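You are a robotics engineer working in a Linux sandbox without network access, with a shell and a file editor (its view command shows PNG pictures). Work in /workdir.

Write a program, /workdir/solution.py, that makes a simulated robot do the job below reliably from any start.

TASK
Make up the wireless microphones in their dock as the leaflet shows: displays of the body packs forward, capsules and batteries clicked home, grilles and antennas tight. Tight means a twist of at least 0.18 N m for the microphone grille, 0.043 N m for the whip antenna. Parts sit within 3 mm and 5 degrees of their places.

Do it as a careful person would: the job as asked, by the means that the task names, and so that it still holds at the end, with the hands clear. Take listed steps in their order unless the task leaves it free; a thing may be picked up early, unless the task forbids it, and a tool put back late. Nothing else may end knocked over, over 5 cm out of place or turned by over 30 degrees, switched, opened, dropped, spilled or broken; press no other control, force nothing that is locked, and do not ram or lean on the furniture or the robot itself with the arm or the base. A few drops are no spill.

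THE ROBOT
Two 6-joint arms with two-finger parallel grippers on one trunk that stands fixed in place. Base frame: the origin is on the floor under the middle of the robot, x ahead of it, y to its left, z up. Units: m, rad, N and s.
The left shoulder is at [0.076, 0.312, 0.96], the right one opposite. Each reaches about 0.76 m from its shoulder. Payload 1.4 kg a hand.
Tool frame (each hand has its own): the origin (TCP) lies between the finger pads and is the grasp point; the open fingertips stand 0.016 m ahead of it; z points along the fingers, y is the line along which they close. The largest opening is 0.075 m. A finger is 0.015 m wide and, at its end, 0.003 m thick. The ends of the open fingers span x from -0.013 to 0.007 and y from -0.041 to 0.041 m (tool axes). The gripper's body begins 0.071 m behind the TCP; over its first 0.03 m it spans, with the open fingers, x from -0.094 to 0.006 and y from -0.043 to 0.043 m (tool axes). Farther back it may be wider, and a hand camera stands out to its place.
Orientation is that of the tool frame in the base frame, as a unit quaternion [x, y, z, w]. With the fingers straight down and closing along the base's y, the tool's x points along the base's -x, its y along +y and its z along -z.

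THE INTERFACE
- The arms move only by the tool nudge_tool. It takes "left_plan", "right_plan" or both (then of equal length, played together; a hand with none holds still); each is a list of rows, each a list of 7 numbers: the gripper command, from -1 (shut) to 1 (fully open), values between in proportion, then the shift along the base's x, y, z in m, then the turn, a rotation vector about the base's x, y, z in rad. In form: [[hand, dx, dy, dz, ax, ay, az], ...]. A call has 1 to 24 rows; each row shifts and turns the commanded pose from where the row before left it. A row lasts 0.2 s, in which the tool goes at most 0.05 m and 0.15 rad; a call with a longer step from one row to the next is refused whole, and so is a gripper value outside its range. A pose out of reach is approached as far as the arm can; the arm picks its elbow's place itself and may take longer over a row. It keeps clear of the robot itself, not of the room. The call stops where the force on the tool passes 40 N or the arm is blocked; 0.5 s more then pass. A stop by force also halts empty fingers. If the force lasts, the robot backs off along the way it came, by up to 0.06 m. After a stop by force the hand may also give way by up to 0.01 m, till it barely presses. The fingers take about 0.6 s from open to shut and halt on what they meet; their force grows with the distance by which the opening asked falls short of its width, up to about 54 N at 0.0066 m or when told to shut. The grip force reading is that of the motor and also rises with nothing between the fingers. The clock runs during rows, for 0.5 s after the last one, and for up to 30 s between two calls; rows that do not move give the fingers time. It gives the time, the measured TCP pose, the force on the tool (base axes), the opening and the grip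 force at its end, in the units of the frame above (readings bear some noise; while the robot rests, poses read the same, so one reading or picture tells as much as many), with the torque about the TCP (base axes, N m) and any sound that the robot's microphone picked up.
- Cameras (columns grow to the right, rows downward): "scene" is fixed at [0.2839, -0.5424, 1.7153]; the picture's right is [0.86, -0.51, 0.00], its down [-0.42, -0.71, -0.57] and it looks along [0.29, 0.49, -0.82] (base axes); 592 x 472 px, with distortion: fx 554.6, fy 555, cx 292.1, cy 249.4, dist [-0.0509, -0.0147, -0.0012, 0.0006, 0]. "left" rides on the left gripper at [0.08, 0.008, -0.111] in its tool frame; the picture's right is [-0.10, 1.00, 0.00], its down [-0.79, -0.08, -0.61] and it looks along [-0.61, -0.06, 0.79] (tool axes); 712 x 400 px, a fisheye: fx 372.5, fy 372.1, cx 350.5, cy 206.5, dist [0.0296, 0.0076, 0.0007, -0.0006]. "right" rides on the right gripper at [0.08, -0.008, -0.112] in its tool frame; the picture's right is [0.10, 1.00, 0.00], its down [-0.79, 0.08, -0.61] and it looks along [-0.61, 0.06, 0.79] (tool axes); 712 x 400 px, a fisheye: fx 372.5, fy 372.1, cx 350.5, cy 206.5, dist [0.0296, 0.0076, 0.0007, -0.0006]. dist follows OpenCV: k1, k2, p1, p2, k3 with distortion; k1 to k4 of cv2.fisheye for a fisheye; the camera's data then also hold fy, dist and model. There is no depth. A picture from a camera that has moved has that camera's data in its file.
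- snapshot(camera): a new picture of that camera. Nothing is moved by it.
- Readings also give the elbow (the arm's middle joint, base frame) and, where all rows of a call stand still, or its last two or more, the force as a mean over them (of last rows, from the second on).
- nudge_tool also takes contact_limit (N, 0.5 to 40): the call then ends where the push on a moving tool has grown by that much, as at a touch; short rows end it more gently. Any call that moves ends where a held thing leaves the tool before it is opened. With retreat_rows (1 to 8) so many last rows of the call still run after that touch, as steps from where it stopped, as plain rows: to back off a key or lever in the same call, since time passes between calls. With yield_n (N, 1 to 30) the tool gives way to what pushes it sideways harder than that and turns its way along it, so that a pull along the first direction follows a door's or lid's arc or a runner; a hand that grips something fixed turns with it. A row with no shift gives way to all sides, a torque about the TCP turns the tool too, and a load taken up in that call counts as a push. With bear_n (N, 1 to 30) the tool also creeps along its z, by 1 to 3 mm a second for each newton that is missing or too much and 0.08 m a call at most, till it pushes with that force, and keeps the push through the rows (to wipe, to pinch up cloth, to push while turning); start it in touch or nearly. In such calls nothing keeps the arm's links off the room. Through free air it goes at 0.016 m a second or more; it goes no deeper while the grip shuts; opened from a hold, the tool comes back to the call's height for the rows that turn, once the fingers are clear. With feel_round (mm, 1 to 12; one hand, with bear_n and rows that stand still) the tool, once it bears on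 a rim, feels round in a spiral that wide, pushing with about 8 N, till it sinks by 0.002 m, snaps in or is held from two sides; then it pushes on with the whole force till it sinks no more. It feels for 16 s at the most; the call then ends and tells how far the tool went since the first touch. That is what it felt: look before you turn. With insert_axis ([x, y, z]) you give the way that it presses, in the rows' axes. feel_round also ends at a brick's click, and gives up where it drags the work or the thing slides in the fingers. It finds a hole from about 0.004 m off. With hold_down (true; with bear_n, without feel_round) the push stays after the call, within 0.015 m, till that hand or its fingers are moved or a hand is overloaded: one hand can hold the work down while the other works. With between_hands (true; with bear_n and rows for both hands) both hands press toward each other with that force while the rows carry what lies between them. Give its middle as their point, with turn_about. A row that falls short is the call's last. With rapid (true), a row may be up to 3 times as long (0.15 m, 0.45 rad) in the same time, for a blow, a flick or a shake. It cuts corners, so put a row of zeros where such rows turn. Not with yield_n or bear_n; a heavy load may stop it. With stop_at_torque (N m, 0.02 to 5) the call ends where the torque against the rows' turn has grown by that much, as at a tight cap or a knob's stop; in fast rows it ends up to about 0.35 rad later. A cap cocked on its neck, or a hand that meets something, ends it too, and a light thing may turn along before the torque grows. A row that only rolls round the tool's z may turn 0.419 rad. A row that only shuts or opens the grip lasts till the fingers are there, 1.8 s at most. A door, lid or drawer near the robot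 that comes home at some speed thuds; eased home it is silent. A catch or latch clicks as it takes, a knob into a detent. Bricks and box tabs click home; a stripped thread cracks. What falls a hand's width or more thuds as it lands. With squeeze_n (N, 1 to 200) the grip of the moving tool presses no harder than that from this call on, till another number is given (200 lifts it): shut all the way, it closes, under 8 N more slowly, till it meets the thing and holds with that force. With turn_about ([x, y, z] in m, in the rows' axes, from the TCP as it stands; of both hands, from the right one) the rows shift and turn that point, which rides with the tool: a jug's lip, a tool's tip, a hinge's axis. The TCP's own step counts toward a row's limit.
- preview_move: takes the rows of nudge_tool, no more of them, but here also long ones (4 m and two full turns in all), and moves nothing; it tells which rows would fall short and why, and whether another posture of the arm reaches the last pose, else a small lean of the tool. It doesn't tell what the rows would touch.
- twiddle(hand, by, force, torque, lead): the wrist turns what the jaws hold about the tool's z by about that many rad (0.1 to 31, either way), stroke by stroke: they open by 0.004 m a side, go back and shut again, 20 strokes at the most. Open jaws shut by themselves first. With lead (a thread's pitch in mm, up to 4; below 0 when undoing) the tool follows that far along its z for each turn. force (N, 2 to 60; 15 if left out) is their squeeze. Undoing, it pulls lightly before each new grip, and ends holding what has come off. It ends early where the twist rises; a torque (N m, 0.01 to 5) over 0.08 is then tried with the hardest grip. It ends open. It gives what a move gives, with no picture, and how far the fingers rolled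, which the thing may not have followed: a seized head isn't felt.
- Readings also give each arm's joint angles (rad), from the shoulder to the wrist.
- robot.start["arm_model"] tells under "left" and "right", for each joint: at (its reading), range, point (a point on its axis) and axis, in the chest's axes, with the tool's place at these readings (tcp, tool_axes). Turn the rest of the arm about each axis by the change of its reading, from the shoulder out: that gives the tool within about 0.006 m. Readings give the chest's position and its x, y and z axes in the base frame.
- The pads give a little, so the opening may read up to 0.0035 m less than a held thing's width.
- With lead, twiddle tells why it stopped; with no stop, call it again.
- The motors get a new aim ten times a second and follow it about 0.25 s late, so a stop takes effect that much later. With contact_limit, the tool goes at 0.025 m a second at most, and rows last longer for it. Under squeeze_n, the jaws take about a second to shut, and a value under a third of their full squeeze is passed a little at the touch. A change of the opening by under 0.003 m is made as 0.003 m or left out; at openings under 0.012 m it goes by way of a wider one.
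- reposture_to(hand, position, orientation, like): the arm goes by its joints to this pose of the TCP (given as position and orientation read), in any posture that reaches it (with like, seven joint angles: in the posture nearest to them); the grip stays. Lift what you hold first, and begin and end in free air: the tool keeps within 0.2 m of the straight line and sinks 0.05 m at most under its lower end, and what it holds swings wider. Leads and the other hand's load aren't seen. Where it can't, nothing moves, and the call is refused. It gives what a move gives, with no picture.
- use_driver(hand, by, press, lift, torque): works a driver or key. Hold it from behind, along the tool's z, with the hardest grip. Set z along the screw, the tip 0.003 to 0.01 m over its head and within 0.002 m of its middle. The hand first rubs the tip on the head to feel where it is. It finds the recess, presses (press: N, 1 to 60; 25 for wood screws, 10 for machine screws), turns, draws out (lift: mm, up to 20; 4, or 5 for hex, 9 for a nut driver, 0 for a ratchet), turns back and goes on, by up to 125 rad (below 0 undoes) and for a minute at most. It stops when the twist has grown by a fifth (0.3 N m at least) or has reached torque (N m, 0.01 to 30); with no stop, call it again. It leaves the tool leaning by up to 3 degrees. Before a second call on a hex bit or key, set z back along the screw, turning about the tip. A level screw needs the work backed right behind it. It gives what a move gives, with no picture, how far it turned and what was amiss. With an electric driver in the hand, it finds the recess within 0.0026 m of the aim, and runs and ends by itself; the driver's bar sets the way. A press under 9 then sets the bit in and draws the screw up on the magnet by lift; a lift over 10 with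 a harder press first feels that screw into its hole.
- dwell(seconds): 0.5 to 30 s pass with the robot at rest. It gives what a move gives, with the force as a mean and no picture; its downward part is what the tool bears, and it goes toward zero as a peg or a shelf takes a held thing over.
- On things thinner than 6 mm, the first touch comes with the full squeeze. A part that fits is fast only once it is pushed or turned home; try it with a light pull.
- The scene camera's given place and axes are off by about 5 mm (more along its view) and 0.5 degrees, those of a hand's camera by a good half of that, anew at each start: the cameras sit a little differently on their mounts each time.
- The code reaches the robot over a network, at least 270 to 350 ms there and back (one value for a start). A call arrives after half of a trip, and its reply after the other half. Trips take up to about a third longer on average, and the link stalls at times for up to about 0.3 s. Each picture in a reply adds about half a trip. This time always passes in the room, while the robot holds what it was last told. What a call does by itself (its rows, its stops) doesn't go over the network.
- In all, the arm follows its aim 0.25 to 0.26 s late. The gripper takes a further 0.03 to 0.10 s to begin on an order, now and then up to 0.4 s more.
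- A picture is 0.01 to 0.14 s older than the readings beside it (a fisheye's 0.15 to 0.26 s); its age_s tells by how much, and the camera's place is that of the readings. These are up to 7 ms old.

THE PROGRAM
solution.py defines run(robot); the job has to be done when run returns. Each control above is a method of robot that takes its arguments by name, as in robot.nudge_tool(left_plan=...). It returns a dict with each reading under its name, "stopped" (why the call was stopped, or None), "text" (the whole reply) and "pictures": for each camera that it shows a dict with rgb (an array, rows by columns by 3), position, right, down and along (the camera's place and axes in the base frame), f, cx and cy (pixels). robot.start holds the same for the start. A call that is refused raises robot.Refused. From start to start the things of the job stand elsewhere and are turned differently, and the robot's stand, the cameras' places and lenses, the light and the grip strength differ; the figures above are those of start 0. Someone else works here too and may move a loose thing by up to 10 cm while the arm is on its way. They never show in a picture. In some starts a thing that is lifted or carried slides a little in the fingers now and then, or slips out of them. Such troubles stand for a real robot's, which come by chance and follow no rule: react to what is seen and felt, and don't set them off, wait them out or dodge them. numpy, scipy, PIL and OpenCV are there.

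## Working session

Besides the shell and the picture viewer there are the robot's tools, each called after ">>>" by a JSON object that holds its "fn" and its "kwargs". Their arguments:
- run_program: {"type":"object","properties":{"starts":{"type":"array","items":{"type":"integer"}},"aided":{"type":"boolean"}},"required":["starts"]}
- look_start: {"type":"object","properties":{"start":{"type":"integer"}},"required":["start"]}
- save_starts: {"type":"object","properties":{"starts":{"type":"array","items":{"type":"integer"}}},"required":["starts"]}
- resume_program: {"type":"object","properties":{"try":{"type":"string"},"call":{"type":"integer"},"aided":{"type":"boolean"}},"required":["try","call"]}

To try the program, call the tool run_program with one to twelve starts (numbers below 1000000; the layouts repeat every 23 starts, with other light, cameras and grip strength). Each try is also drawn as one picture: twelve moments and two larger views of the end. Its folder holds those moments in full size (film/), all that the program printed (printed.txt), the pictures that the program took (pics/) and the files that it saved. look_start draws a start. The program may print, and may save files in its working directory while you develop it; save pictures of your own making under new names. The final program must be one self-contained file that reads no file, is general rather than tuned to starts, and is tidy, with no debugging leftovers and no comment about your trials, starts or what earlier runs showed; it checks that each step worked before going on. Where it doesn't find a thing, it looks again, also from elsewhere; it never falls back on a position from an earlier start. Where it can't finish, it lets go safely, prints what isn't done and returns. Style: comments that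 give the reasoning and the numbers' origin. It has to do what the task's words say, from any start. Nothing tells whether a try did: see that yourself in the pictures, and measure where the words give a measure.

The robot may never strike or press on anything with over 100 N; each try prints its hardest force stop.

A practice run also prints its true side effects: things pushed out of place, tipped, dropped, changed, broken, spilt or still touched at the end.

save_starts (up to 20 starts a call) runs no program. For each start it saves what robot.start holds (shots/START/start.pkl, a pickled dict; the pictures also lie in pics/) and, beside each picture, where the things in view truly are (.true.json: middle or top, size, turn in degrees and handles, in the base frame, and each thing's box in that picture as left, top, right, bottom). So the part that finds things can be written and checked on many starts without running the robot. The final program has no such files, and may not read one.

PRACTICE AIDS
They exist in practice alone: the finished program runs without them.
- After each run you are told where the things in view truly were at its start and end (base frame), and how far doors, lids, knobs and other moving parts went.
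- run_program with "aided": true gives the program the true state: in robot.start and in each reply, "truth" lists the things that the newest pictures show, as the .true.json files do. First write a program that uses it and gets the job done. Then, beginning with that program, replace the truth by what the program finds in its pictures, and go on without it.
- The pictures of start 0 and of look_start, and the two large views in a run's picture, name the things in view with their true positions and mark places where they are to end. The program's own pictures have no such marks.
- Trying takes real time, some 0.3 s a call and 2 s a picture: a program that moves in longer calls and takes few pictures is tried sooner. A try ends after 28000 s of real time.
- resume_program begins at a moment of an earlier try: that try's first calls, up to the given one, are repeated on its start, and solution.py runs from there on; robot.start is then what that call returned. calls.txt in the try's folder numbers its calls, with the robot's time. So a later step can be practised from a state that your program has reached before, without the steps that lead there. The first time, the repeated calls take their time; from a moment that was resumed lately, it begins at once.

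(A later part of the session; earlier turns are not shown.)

```bash
cd /workdir && ls && ls dev runs
```

```text
dev
pics
runs
shots
solution.py
start0
view
dev:
an1.py
an2.py
an3.py
an4.py
an4b.py
an5.py
an6.py
an7.py
an8.py
geo.py
kin.py
mont.py
parts0.py
poses.pkl
sheet.py
track0.py
truth_tab.py
x1.py
x_base.py

runs:
002_start1
004_start0
005_start15
006_start15
007_start0
007_start17
008_start17
009_start17
```

```bash
cd /workdir && cat dev/kin.py dev/geo.py dev/x_base.py
```

```text
import numpy as np
from scipy.spatial.transform import Rotation as Rot
DOWN=np.array([[-1,0,0],[0,1,0],[0,0,-1.]])
def Rz(a): c,s=np.cos(a),np.sin(a); return np.array([[c,-s,0],[s,c,0],[0,0,1.]])
def Ry(a): c,s=np.cos(a),np.sin(a); return np.array([[c,0,s],[0,1,0],[-s,0,c]])
def Rx(a): c,s=np.cos(a),np.sin(a); return np.array([[1,0,0],[0,c,-s],[0,s,c]])
BASE={'left':np.array([0.06,0.3,0.96]),'right':np.array([0.06,-0.3,0.96])}
L1,L2,L3=0.264,0.2522,0.0738
OFF=np.array([0.044,0,0.1665])
def ik(h,p,R):
    W=np.asarray(p)-R@OFF-BASE[h]
    hd=np.arctan2(W[1],W[0]); Rl=Rz(-hd)@R; z=Rl[:,2]
    side=np.arcsin(np.clip(z[1],-1,1)); a=np.arctan2(z[0],z[2])%(2*np.pi)
    r=np.hypot(W[0],W[1])-0.02-L3*np.sin(a); zz=W[2]-L3*np.cos(a); d=np.hypot(r,zz)
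    c=(d*d-L1*L1-L2*L2)/(2*L1*L2); e=np.arccos(np.clip(c,-1,1))
    q2=np.arctan2(r,zz)-np.arctan2(L2*np.sin(e),L1+L2*np.cos(e)); q4=e+0.2402; q5=a-q2-q4
    M=(Ry(a)@Rx(-side)).T@Rl; roll=np.arctan2(M[1,0],M[0,0])
    s=1 if h=='left' else -1
    return np.array([-s*hd,q2,0,q4,q5,np.pi/2+s*side,-s*roll]),d
def fk(h,q):
    s=1 if h=='left' else -1
    hd=-s*q[0]; a=q[1]+q[3]+q[4]; f=q[1]+q[3]-0.2402
    r=0.02+L1*np.sin(q[1])+L2*np.sin(f)+L3*np.sin(a); z=L1*np.cos(q[1])+L2*np.cos(f)+L3*np.cos(a)
    R=Rz(hd)@Ry(a)@Rx(-s*(q[5]-np.pi/2))@Rz(-s*q[6])
    return BASE[h]+Rz(hd)@[r,0,z]+R@OFF,R
LO=np.array([-2.58,-1.536,-1,0.035,-1.536,0.035,-2.059]); HI=np.array([3.019,2.059,1,3.054,1.536,3.107,2.059])
def ok(h,p,R,dmax=0.505,m=0.05):
    q,d=ik(h,p,R); return d<dmax and np.all(q>LO+m) and np.all(q<HI-m)
def pose(yaw,tilt,roll=0): return Rz(yaw)@Ry(-tilt)@DOWN@Rz(roll)
import numpy as np, cv2
from scipy.spatial.transform import Rotation as Rot
def cam_R(p): 
    R=np.column_stack([p['right'],p['down'],p['along']]).astype(float)
    u,_,vt=np.linalg.svd(R); return u@vt
def Kmat(p): return np.array([[p['f'],0,p['cx']],[0,p['fy'],p['cy']],[0,0,1.]])
def project(p,P):
    P=np.asarray(P,float).reshape(-1,3)
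    c=(P-np.asarray(p['position']))@cam_R(p)
    d=np.asarray(p['dist'],float)
    if p['model']=='fisheye':
        r=np.hypot(c[:,0],c[:,1])+1e-12; th=np.arctan2(r,c[:,2]); t2=th*th
        td=th*(1+t2*(d[0]+t2*(d[1]+t2*(d[2]+t2*d[3]))))
        x=c[:,0]/r*td; y=c[:,1]/r*td
    else:
        a=c[:,0]/c[:,2]; b=c[:,1]/c[:,2]; r2=a*a+b*b
        k=1+r2*(d[0]+r2*(d[1]+r2*d[4]))
        x=a*k+2*d[2]*a*b+d[3]*(r2+2*a*a); y=b*k+d[2]*(r2+2*b*b)+2*d[3]*a*b
    return np.column_stack([p['f']*x+p['cx'],p['fy']*y+p['cy']])
def rays(p,uv):
    uv=np.asarray(uv,float).reshape(-1,2); d=np.asarray(p['dist'],float)
    if p['model']=='fisheye':
        x=(uv[:,0]-p['cx'])/p['f']; y=(uv[:,1]-p['cy'])/p['fy']; td=np.hypot(x,y)+1e-12; th=td.copy()
        for _ in range(8):
            t2=th*th; th=td/(1+t2*(d[0]+t2*(d[1]+t2*(d[2]+t2*d[3]))))
        c=np.column_stack([np.sin(th)*x/td,np.sin(th)*y/td,np.cos(th)])
    else:
        n=cv2.undistortPoints(uv.reshape(-1,1,2),Kmat(p),d).reshape(-1,2)
        c=np.column_stack([n,np.ones(len(n))]); c/=np.linalg.norm(c,axis=1)[:,None]
    return c@cam_R(p).T
def on_plane(p,uv,z):
    r=rays(p,uv); o=np.asarray(p['position']); return o+r*((z-o[2])/r[:,2])[:,None]
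class Arm:
    def __init__(s,robot,h):
        s.robot,s.h=robot,h; s.read(robot.start); s.cp,s.cR=s.p.copy(),s.R.copy(); s.g=1
    def read(s,r):
        h=s.h; s.r=r; s.p=np.array(r[h+'_position']); s.R=Rot.from_quat(r[h+'_orientation']).as_matrix(); s.F=np.array(r[h+'_contact_force']); s.w=r[h+'_width']; s.q=np.array(r[h+'_joint angles'])
    def go(s,p,R=None,g=None,v=0.04,pad=0,verbose=True,**kw):
        if g is not None: s.g=g
        if R is None: R=s.cR
        d=np.array(p)-s.cp; w=Rot.from_matrix(R@s.cR.T).as_rotvec()
        n=int(max(1,np.ceil(np.linalg.norm(d)/v),np.ceil(np.linalg.norm(w)/0.14)))
        rows=[[s.g,*(d/n),*(w/n)]]*n+[[s.g,0,0,0,0,0,0]]*pad
        for i in range(0,len(rows),24):
            r=s.robot.nudge_tool(**{s.h+'_plan':rows[i:i+24]},**kw); s.read(r)
            if r['stopped']: break
        s.cp,s.cR=np.array(p,float),R
        if verbose: print(s.h,'to',np.round(p,3),'err',np.round((s.p-s.cp)*1000,1),np.round(np.degrees(Rot.from_matrix(s.R@R.T).as_rotvec()),2),r['stopped'],'t',r['time'],'F',s.F,'w',s.w,'d %.3f'%ik(s.h,p,R)[1])
        return r
    def snap(s):
        r=s.robot.snapshot(camera=s.h); return r['pictures'][s.h]
```

```bash
cd /workdir && cat dev/track0.py dev/parts0.py
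```

```text
import numpy as np, cv2
from scipy.spatial import ConvexHull
from scipy.spatial.transform import Rotation as Rot
from scipy.ndimage import map_coordinates

def pose4(R,p):
    T=np.eye(4); T[:3,:3]=R; T[:3,3]=p; return T
def inv(T): return pose4(T[:3,:3].T,-T[:3,:3].T@T[:3,3])
def apply(T,P): return np.asarray(P)@T[:3,:3].T+T[:3,3]
def unit(v): v=np.asarray(v,float); return v/(np.linalg.norm(v,axis=-1,keepdims=True)+1e-12)
def nudged(T,d): return pose4(Rot.from_rotvec(d[3:]).as_matrix()@T[:3,:3],T[:3,3]+d[:3])
def gap(A,B): return np.r_[A[:3,3]-B[:3,3],Rot.from_matrix(A[:3,:3]@B[:3,:3].T).as_rotvec()]

class Solid:
    def __init__(s,pts,colour,weight=1.0,flat=False):
        V=np.asarray(pts,float)/1000; h=ConvexHull(V)
        key=np.round(np.c_[h.equations[:,:3]*2000,h.equations[:,3]*2e5]); face=-np.ones(len(key),int); eq=[]
        for i,e in enumerate(h.equations):
            if face[i]<0:
                face[(h.equations[:,:3]@e[:3]>1-1e-7)&(face<0)]=len(eq); eq.append(e)
        eq=np.array(eq); s.N,s.D=eq[:,:3],-eq[:,3]
        E=[(*np.delete(h.simplices[i],k),face[i],face[j]) for i in range(len(face)) for k,j in enumerate(h.neighbors[i]) if face[i]<face[j]]
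        E=np.array(E); s.A,s.B,s.FA,s.FB=V[E[:,0]],V[E[:,1]],E[:,2],E[:,3]
        s.sharp=np.sum(s.N[s.FA]*s.N[s.FB],1)<0.5
        s.V=V[h.vertices]; s.centre=(V.max(0)+V.min(0))/2; s.radius=np.linalg.norm(V-s.centre,axis=1).max()
        s.colour=np.array(colour,float); s.weight=weight; s.flat=flat
    def cast(s,o,d):
        t=np.full(len(d),np.inf); f=np.zeros(len(d),int); c=s.centre-o; b=d@c
        near=np.nonzero((c@c-b*b<s.radius**2)&(b>-s.radius))[0]
        if len(near):
            den=d[near]@s.N.T; den[np.abs(den)<1e-12]=1e-12; u=(s.D-s.N@o)/den
            ent=np.where(den<0,u,-np.inf); k=ent.argmax(1); t0=ent.max(1); t1=np.where(den>0,u,np.inf).min(1)
            hit=(t0<t1)&(t0>0); t[near[hit]]=t0[hit]; f[near[hit]]=k[hit]
        return t,f
    def outline(s,o):
        front=s.N@o>s.D; a,b=front[s.FA],front[s.FB]
        if s.flat: keep=a!=b
        else: keep=(a!=b)|(a&b&s.sharp)
        return s.A[keep],s.B[keep]

def ring(hx,hy,r,z,n=6,at=(0,0)):
    a=(np.arange(4*n)+0.5)*np.pi/(2*n); k=1/np.sqrt(np.cos(np.pi/(4*n)))
    return np.c_[at[0]+np.sign(np.cos(a))*(hx-r)+k*r*np.cos(a),at[1]+np.sign(np.sin(a))*(hy-r)+k*r*np.sin(a),np.full(4*n,z)]
def lathe(profile,colour,at=(0,0),**kw): return Solid(np.vstack([ring(r,r,r,z,6,at) for r,z in profile]),colour,**kw)
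def block(hx,hy,r,z0,z1,colour,at=(0,0),bevel=0,**kw):
    lv=[(0,z0),(0,z1)] if not bevel else [(bevel,z0),(0,z0+bevel),(0,z1-bevel),(bevel,z1)]
    return Solid(np.vstack([ring(hx-b,hy-b,max(r-b,0.01),z,3 if r>1 else 1,at) for b,z in lv]),colour,**kw)
def brick(x,y,z,colour,**kw): return Solid([(a,b,c) for a in x for b in y for c in z],colour,**kw)

class View:
    def __init__(s,p):
        s.rgb=p['rgb']; R=np.column_stack([p['right'],p['down'],p['along']]).astype(float); u,_,vt=np.linalg.svd(R)
        s.T=pose4(u@vt,p['position']); s.read=s.T.copy()
        s.f=np.array([p['f'],p['fy']]); s.c=np.array([p['cx'],p['cy']]); s.dist=np.asarray(p['dist'],float); s.fish=p['model']=='fisheye'
        s.img=cv2.GaussianBlur(s.rgb.astype(np.float32),(0,0),0.7); s.h,s.w=s.rgb.shape[:2]
    def project(s,P):
        c=(np.asarray(P,float).reshape(-1,3)-s.T[:3,3])@s.T[:3,:3]; d=s.dist
        if s.fish:
            r=np.hypot(c[:,0],c[:,1])+1e-12; th=np.arctan2(r,c[:,2]); t2=np.minimum(th*th,2.5)
            xy=c[:,:2]*(th*(1+t2*(d[0]+t2*(d[1]+t2*(d[2]+t2*d[3]))))/r)[:,None]
        else:
            z=np.maximum(c[:,2],1e-3); a=c[:,0]/z; b=c[:,1]/z; r2=np.minimum(a*a+b*b,1.0); k=1+r2*(d[0]+r2*(d[1]+r2*d[4]))
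            xy=np.c_[a*k+2*d[2]*a*b+d[3]*(r2+2*a*a),b*k+d[2]*(r2+2*b*b)+2*d[3]*a*b]
        return xy*s.f+s.c
    def rays(s,uv):
        xy=(np.asarray(uv,float).reshape(-1,2)-s.c)/s.f; d=s.dist
        if s.fish:
            td=np.linalg.norm(xy,axis=1)+1e-12; th=td.copy()
            for _ in range(6): t2=th*th; th=td/(1+t2*(d[0]+t2*(d[1]+t2*(d[2]+t2*d[3]))))
            c=np.c_[xy*(np.sin(th)/td)[:,None],np.cos(th)]
        else:
            n=cv2.undistortPoints(xy.reshape(-1,1,2),np.eye(3),d).reshape(-1,2); c=unit(np.c_[n,np.ones(len(n))])
        return c@s.T[:3,:3].T
    def on_plane(s,uv,z):
        r=s.rays(uv); o=s.T[:3,3]; return o+r*((z-o[2])/r[:,2])[:,None]
    def sample(s,uv):
        m=np.asarray(uv,np.float32); sh=m.shape[:-1]; m=m.reshape(-1,2)
        return np.stack([map_coordinates(s.img[...,k],[m[:,1],m[:,0]],order=1,mode='nearest') for k in range(3)],-1).reshape(*sh,3)

class Body:
    def __init__(s,name,solids,T): s.name,s.solids,s.T=name,solids,T

GREEN=np.array([105,155,120.]); TABLE=0.742
def trace(view,bodies,uv):
    d=view.rays(uv); o=view.T[:3,3]
    depth=np.where(d[:,2]<-0.02,(TABLE-0.004-o[2])/np.minimum(d[:,2],-0.02),np.inf); depth[depth>1.2]=np.inf
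    col=np.where(np.isfinite(depth)[:,None],GREEN,np.nan); who=np.full(len(d),-1); depth[:]=np.inf
    for i,b in enumerate(bodies):
        R=b.T[:3,:3]; ob=(o-b.T[:3,3])@R; db=d@R
        for s in b.solids:
            t,f=s.cast(ob,db); m=t<depth
            if m.any():
                depth[m]=t[m]; who[m]=i; col[m]=s.colour*(0.72+0.28*(s.N[f[m]]@R[2]))[:,None]
    return depth,col,who

def edge_points(view,body,bodies,step=3.0):
    o=view.T[:3,3]; ob=apply(inv(body.T),o); P=[];Tn=[];W=[]
    for s in body.solids:
        if not s.weight: continue
        A,B=s.outline(ob)
        if not len(A): continue
        L=np.linalg.norm(view.project(apply(body.T,A))-view.project(apply(body.T,B)),axis=1)
        n=np.clip(np.ceil(L/step),1,60).astype(int); i=np.repeat(np.arange(len(A)),n); u=(np.arange(len(i))-np.repeat(np.cumsum(n)-n,n)+0.5)/n[i]
        P.append(A[i]+(B-A)[i]*u[:,None]); Tn.append(unit(B-A)[i]); W.append(s.weight*np.minimum(L/n/step,1.5)[i])
    P,Tn,W=np.vstack(P),np.vstack(Tn),np.concatenate(W)
    X=apply(body.T,P); uv=view.project(X); t=unit(view.project(apply(body.T,P+1e-4*Tn))-uv); nrm=np.c_[-t[:,1],t[:,0]]
    keep=(W>0.08)&(uv>4).all(1)&(uv<[view.w-5,view.h-5]).all(1)
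    P,X,uv,nrm,W=P[keep],X[keep],uv[keep],nrm[keep],W[keep]; n=len(P)
    if not n: return P,nrm,np.zeros((0,3)),W
    depth,col,who=trace(view,bodies,np.vstack([uv+1.2*nrm,uv-1.2*nrm,uv+3*nrm,uv-3*nrm]))
    me=bodies.index(body); dist=np.linalg.norm(X-o,axis=1); depth=depth.reshape(4,n); who=who.reshape(4,n); col=col.reshape(4,n,3)
    hidden=((depth<dist-0.002)&(who!=me)).any(0)|(depth[:2].max(0)<dist-0.003)
    con=col[0]-col[1]; unknown=np.isnan(con[:,0]); con=np.nan_to_num(con); size=np.linalg.norm(con,axis=1)
    keep=~hidden&((size>22)|unknown)&((who[0]==me)|(who[1]==me))
    W=W*np.where(unknown,0.4,np.minimum(size/70,1))
    return P[keep],nrm[keep],unit(con)[keep],W[keep]

def candidates(view,uv,nrm,con,reach):
    s=np.arange(-reach-1.5,reach+1.6,0.5); prof=view.sample(uv[:,None]+s[None,:,None]*nrm[:,None])
    g=prof[:,2:]-prof[:,:-2]; s=s[1:-1]; mag=np.linalg.norm(g,axis=2)
    along=np.einsum('nsk,nk->ns',g,con); known=np.linalg.norm(con,axis=1)>0.5
    r=np.where(known[:,None],np.maximum(along,0)**2/(mag+1e-6),mag)
    a,b,c=r[:,:-2],r[:,1:-1],r[:,2:]; peak=(b>a)&(b>=c)&(b>4)
    off=s[1:-1]+0.25*(a-c)/np.minimum(a-2*b+c,-1e-6)*peak
    k=np.argsort(-(b*peak),axis=1)[:,:3]
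    return np.take_along_axis(off,k,1),np.take_along_axis(b*peak,k,1)

def fit(views,bodies,targets,get,x0,sigma,reaches=(16,8,4,2.5),occl=None):
    """get(x) sets poses."""
    x=np.array(x0,float); sigma=np.asarray(sigma,float)
    for reach in reaches:
        get(x); obs=[]
        for v in views:
            bs=bodies+(occl(v) if occl else [])
            for b in targets:
                P,nrm,con,W=edge_points(v,b,bs,3.0 if reach<5 else 5.0)
                if len(P)<3: continue
                uv=v.project(apply(b.T,P)); off,st=candidates(v,uv,nrm,con,reach)
                obs.append((v,b,P,nrm,np.sum(uv*nrm,1)[:,None]+off,np.minimum(st,25)/25,W))
        if not obs: return x,0,None,[]
        def pred(x):
            get(x); return np.concatenate([np.sum(v.project(apply(b.T,P))*nrm,1) for v,b,P,nrm,*_ in obs])
        C,S,W=(np.concatenate([o[k] for o in obs]) for k in (4,5,6))
        y=pred(x); J=np.column_stack([(pred(x+1e-5*e)-y)/1e-5 for e in np.eye(len(x))]); dx=np.zeros(len(x))
        for sc in np.geomspace(reach*0.6,max(reach*0.15,0.6),8):
            r=C-(y+J@dx)[:,None]; l=S*np.exp(-0.5*(r/sc)**2); w=l/(l.sum(1,keepdims=True)+0.1)
            ws=w.sum(1); tgt=(w*C).sum(1)/(ws+1e-9)-y; ww=W*ws/(2*sc)**2
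            H=J.T@(J*ww[:,None])+np.diag(sigma**-2.0); dx=np.linalg.solve(H,J.T@(ww*tgt)-(x-x0)/sigma**2)
        x=x+dx
    get(x); good=((np.abs(r)<1.2)&(S>0.2)).any(1)
    return x,(W*good).sum()/W.sum(),np.linalg.inv(H),(obs,good,(w*r).sum(1)/(ws+1e-9))
def draw(view,bodies,scale=1,extra=[]):
    im=cv2.resize(view.rgb,None,fx=scale,fy=scale,interpolation=cv2.INTER_CUBIC)
    for b in bodies:
        P,nrm,con,W=edge_points(view,b,bodies+extra,3.0)
        if len(P):
            for u in (view.project(apply(b.T,P))+0.5)*scale-0.5: cv2.circle(im,(int(round(u[0]*8)),int(round(u[1]*8))),4 if scale<3 else 7,(255,255,0),-1,cv2.LINE_8,3)
    return im
GREY,DARK,BLACK,STEEL,GOLD=(165,170,182),(55,55,62),(25,25,25),(150,155,160),(175,135,35)
def ball(r,zc,z0): return [(max(np.sqrt(max(r*r-(z-zc)**2,0)),0.5),z) for z in zc+r*np.sin(np.linspace(np.arcsin((z0-zc)/r),np.pi/2-0.1,10))]
def spot(r,z,colour,at=(0,0),**kw): return lathe([(r,z-0.01),(r,z+0.05)],colour,at,flat=True,**kw)
def patch(x,y,z,colour,**kw): return brick(x,y,(z-0.01,z+0.05),colour,flat=True,**kw)
def pack(colour):
    return [block(32,12,3,0,82,colour,(0,-2),bevel=1),lathe([(3,82),(3,89)],GOLD,(22,-2)),patch((-27,10),(-9,5),82,(20,18,15)),
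      brick((-22,22),(-14.1,-14),(57,73),(125,150,115),flat=True),brick((-11,11),(10,14),(6,70),(105,115,110))]
SH={
'charging dock':[block(162,50,12,0,46,GREY,bevel=2),patch((-152,152),(-45,-21),46,(58,58,64))]+[spot(17,46,(35,36,38),(x,8)) for x in (-122,-46)]+[patch((x-33.5,x+33.5),(-6,23),46,(35,36,38)) for x in (30,112)]
   +[patch((x+8.5,x+21.5),(-40.5,-25.5),46.1,c) for x,c in ((-122,(215,65,60)),(-46,(65,115,220)),(112,(210,195,165)))],
'red channel ring':[lathe([(17.5,0),(17.5,12)],(200,45,35)),spot(13.5,12,(90,70,55),weight=0.5)],
'blue channel ring':[lathe([(17.5,0),(17.5,12)],(45,100,210)),spot(13.5,12,(45,80,110),weight=0.5)],
'microphone grille':[lathe(ball(23,33,15),(50,50,56)),lathe([(16,0),(16,16)],(85,115,95),weight=0.3)],
'parts holder':[block(84,28,4,0,16,(225,223,220),bevel=1)]+[patch((x-8,x+8),(-19,19),16,(130,130,125),weight=0.5) for x in (18,62)],
'black body pack':pack((42,42,42)),'beige body pack':pack((205,170,120)),
'microphone handle':[lathe([(15,0),(17,137)],DARK),lathe([(13,137),(13,155)],STEEL),lathe([(4,155),(4,163)],GOLD)],
'microphone capsule':[lathe([(10,0),(10,7)],(45,45,48)),lathe([(10,7),(10,26)],GOLD)],
'whip antenna':[lathe([(6.4,0),(6.4,30),(2.1,39)],(15,15,15)),lathe([(2.0,39),(2.0,84)],(15,15,15))],
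'slim battery':[block(18,7,2,0,49,(225,222,218)),block(18,7,2,49,63,(240,85,45))],
}
LEN={'microphone handle':0.163,'microphone capsule':0.026,'slim battery':0.063}
def lying(name,c,heading):
    R=Rz(heading-np.pi/2)@Rx(-np.pi/2+(0.0145 if 'handle' in name else 0)); return pose4(R,np.array(c)-R[:,2]*LEN[name]/2)
def truth_bodies(tr):
    out=[]
    for t in tr:
        n=t['name']
        if n not in SH: continue
        if t['tilt']==0: T=pose4(Rz(np.radians(t['yaw'])),[*t['centre'][:2],t['foot_top_z'][0]])
        else: T=lying(n,t['centre'],np.radians(t['yaw']+{'microphone handle':90,'microphone capsule':0,'slim battery':-90}[n]))
        out.append(Body(n,SH[n],T))
    return out
FG=(38,38,38)
def finger(s):
    lv=[(16.5,-3.5,0,2.5),(-8,-22.5,1,8),(-49,-54,4.4,25),(-60,-62,4.8,25)]
    sec=lambda z,x,a,b:[(xx,s*y,z) for xx in (6.5,x) for y in (a,b)]
    return [Solid(sec(*lv[0])+sec(*lv[1]),FG),Solid(sec(*lv[1])+sec(*lv[2])+sec(*lv[3]),FG,weight=0),brick((-94,5) if s>0 else (-94,-45),(-s*36,s*25),(-72,-60),FG,weight=0)]
FING=[finger(-1),finger(1)]; PALM=[brick((-94,6),(-45,45),(-101,-72),FG,weight=0)]
def gripper(T,w): return [Body('finger',f,T@pose4(np.eye(3),[0,s*w/2,0])) for f,s in zip(FING,(-1,1))]+[Body('palm',PALM,T)]
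def tool_of(r,h): return pose4(Rot.from_quat(r[h+'_orientation']).as_matrix(),r[h+'_position'])
```

View /workdir/start0/pics/000_scene.png

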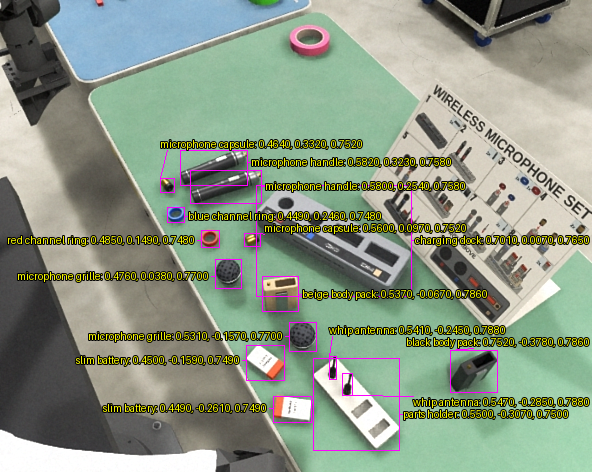

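```bash
cd /workdir && ls view shots shots/0 shots/0/pics && cat dev/truth_tab.py dev/sheet.py dev/mont.py && python3 -c "
import json;print(json.dumps(json.load(open('shots/0/pics/000_scene.true.json')))[:3000])"
```

```text
shots:
0
1
10
11
12
13
14
15
16
17
18
19
2
20
21
22
3
4
5
6
7
8
9

shots/0:
pics
start.pkl

shots/0/pics:
000_left.json
000_left.png
000_left.true.json
000_right.json
000_right.png
000_right.true.json
000_scene.json
000_scene.png
000_scene.true.json

view:
a.png
m0.png
m1.png
m2.png
m3.png
import json,glob,collections
T=collections.defaultdict(list)
for s in range(23):
    seen={}
    for c in ('scene','left','right'):
        for t in json.load(open(f'shots/{s}/pics/000_{c}.true.json'))['things']:
            seen[(t['name'],tuple(t['centre']))]=t
    for t in seen.values(): T[t['name']].append((s,t))
    print(s,len(seen),end='; ')
print()
for n,l in T.items():
    print(n, set(tuple(t['size']) for s,t in l), set(k for s,t in l for k in t))
    print('  ',' | '.join(f"{s}: {t['centre'][0]:.2f} {t['centre'][1]:.2f} {t['centre'][2]:.3f} y{t['yaw']:.0f} t{t['tilt']}" for s,t in l))
import sys,glob
from PIL import Image, ImageDraw
# usage: sheet.py run cols scale crop(x0,y0,x1,y1|-) idx...
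run,cols,sc,crop=sys.argv[1],int(sys.argv[2]),float(sys.argv[3]),sys.argv[4]
d=sorted(glob.glob(f'runs/{run}*'))[-1]
fs=[f for f in sorted(glob.glob(d+'/pics/*.png')) if not f.split('/')[-1].startswith('000_')]
if len(sys.argv)>5: fs=[fs[int(i)] for i in sys.argv[5:]]
ims=[]
for f in fs:
    im=Image.open(f).convert('RGB')
    if 'scene' not in f:
        im=im.rotate(180)
        if crop!='-': im=im.crop(tuple(map(int,crop.split(','))))
    im=im.resize((int(im.width*sc),int(im.height*sc)),Image.LANCZOS)
    ImageDraw.Draw(im).text((3,3),f.split('/')[-1],fill=(255,255,0)); ims.append(im)
w=max(i.width for i in ims); h=max(i.height for i in ims)
W=Image.new('RGB',(w*cols,h*((len(ims)+cols-1)//cols)))
for i,im in enumerate(ims): W.paste(im,((i%cols)*w,(i//cols)*h))
W.save('view/a.png'); print(len(fs),W.size)
import pickle, numpy as np, cv2, json
from PIL import Image
for k in range(4):
    ims=[]
    for s in range(k*6,min(23,k*6+6)):
        d=pickle.load(open(f'shots/{s}/start.pkl','rb'))
        im=d['pictures']['scene']['rgb'].copy()
        cv2.putText(im,str(s),(5,25),0,0.9,(255,0,0),2)
        ims.append(im)
    while len(ims)<6: ims.append(np.zeros_like(ims[0]))
    Image.fromarray(np.vstack([np.hstack(ims[:3]),np.hstack(ims[3:])])).save(f'view/m{k}.png')
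for s in range(23):
    d=pickle.load(open(f'shots/{s}/start.pkl','rb'))
    p=d['pictures']['scene']
    print(s,p['position'],p['along'],p['f'],p['rgb'].shape,d['left_position'],d['right_position'],d['chest position'])
{"time_s": 0.0, "things": [{"name": "charging dock", "centre": [0.701, 0.007, 0.765], "size": [0.324, 0.1, 0.046], "yaw": -65.0, "tilt": 0, "foot_top_z": [0.742, 0.788], "box": [256, 185, 411, 296]}, {"name": "microphone handle", "centre": [0.58, 0.254, 0.758], "size": [0.034, 0.034, 0.163], "yaw": -97.0, "tilt": 89, "foot_top_z": [0.74, 0.776], "box": [190, 170, 261, 203]}, {"name": "red channel ring", "centre": [0.485, 0.149, 0.748], "size": [0.035, 0.035, 0.012], "yaw": -174.0, "tilt": 0, "foot_top_z": [0.742, 0.754], "box": [201, 230, 219, 247]}, {"name": "microphone handle", "centre": [0.582, 0.323, 0.758], "size": [0.034, 0.034, 0.163], "yaw": -93.0, "tilt": 89, "foot_top_z": [0.74, 0.776], "box": [180, 150, 247, 185]}, {"name": "blue channel ring", "centre": [0.449, 0.246, 0.748], "size": [0.035, 0.035, 0.012], "yaw": 101.0, "tilt": 0, "foot_top_z": [0.742, 0.754], "box": [167, 207, 184, 222]}, {"name": "black body pack", "centre": [0.752, -0.378, 0.786], "size": [0.064, 0.028, 0.089], "yaw": 175.0, "tilt": 0, "foot_top_z": [0.742, 0.831], "box": [450, 350, 497, 392]}, {"name": "beige body pack", "centre": [0.537, -0.067, 0.786], "size": [0.064, 0.028, 0.089], "yaw": 158.0, "tilt": 0, "foot_top_z": [0.742, 0.831], "box": [262, 276, 298, 311]}, {"name": "microphone capsule", "centre": [0.464, 0.332, 0.752], "size": [0.02, 0.02, 0.026], "yaw": 98.0, "tilt": 90, "foot_top_z": [0.742, 0.762], "box": [160, 178, 174, 192]}, {"name": "microphone grille", "centre": [0.476, 0.038, 0.77], "size": [0.047, 0.047, 0.056], "yaw": 42.0, "tilt": 0, "foot_top_z":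 [0.742, 0.798], "box": [215, 259, 241, 288]}, {"name": "microphone capsule", "centre": [0.56, 0.097, 0.752], "size": [0.02, 0.02, 0.026], "yaw": 179.0, "tilt": 90, "foot_top_z": [0.742, 0.762], "box": [244, 233, 260, 246]}, {"name": "microphone grille", "centre": [0.531, -0.157, 0.77], "size": [0.047, 0.047, 0.056], "yaw": -52.0, "tilt": 0, "foot_top_z": [0.742, 0.798], "box": [289, 322, 316, 351]}, {"name": "whip antenna", "centre": [0.541, -0.245, 0.788], "size": [0.013, 0.013, 0.084], "yaw": -82.0, "tilt": 0, "foot_top_z": [0.746, 0.83], "box": [329, 356, 336, 379]}, {"name": "slim battery", "centre": [0.45, -0.159, 0.749], "size": [0.036, 0.014, 0.063], "yaw": 22.0, "tilt": 90, "foot_top_z": [0.742, 0.756], "box": [246, 345, 284, 380]}, {"name": "whip antenna", "centre": [0.547, -0.285, 0.788], "size": [0.013, 0.013, 0.084], "yaw": -82.0, "tilt": 0, "foot_top_z": [0.746, 0.83], "box": [342, 373, 352, 395]}, {"name": "slim battery", "centre": [0.449, -0.261, 0.749], "size": [0.036, 0.014, 0.063], "yaw": -128.0, "tilt": 90, "foot_top_z": [0.742, 0.756], "box": [273, 396, 311, 422]}, {"name": "parts holder", "centre": [0.55, -0.307, 0.75], "size": [0.168, 0.056, 0.016], "yaw": -82.0, "tilt": 0, "foot_top_z": [0.742, 0.758], "box": [313, 358, 399, 450]}]}
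```

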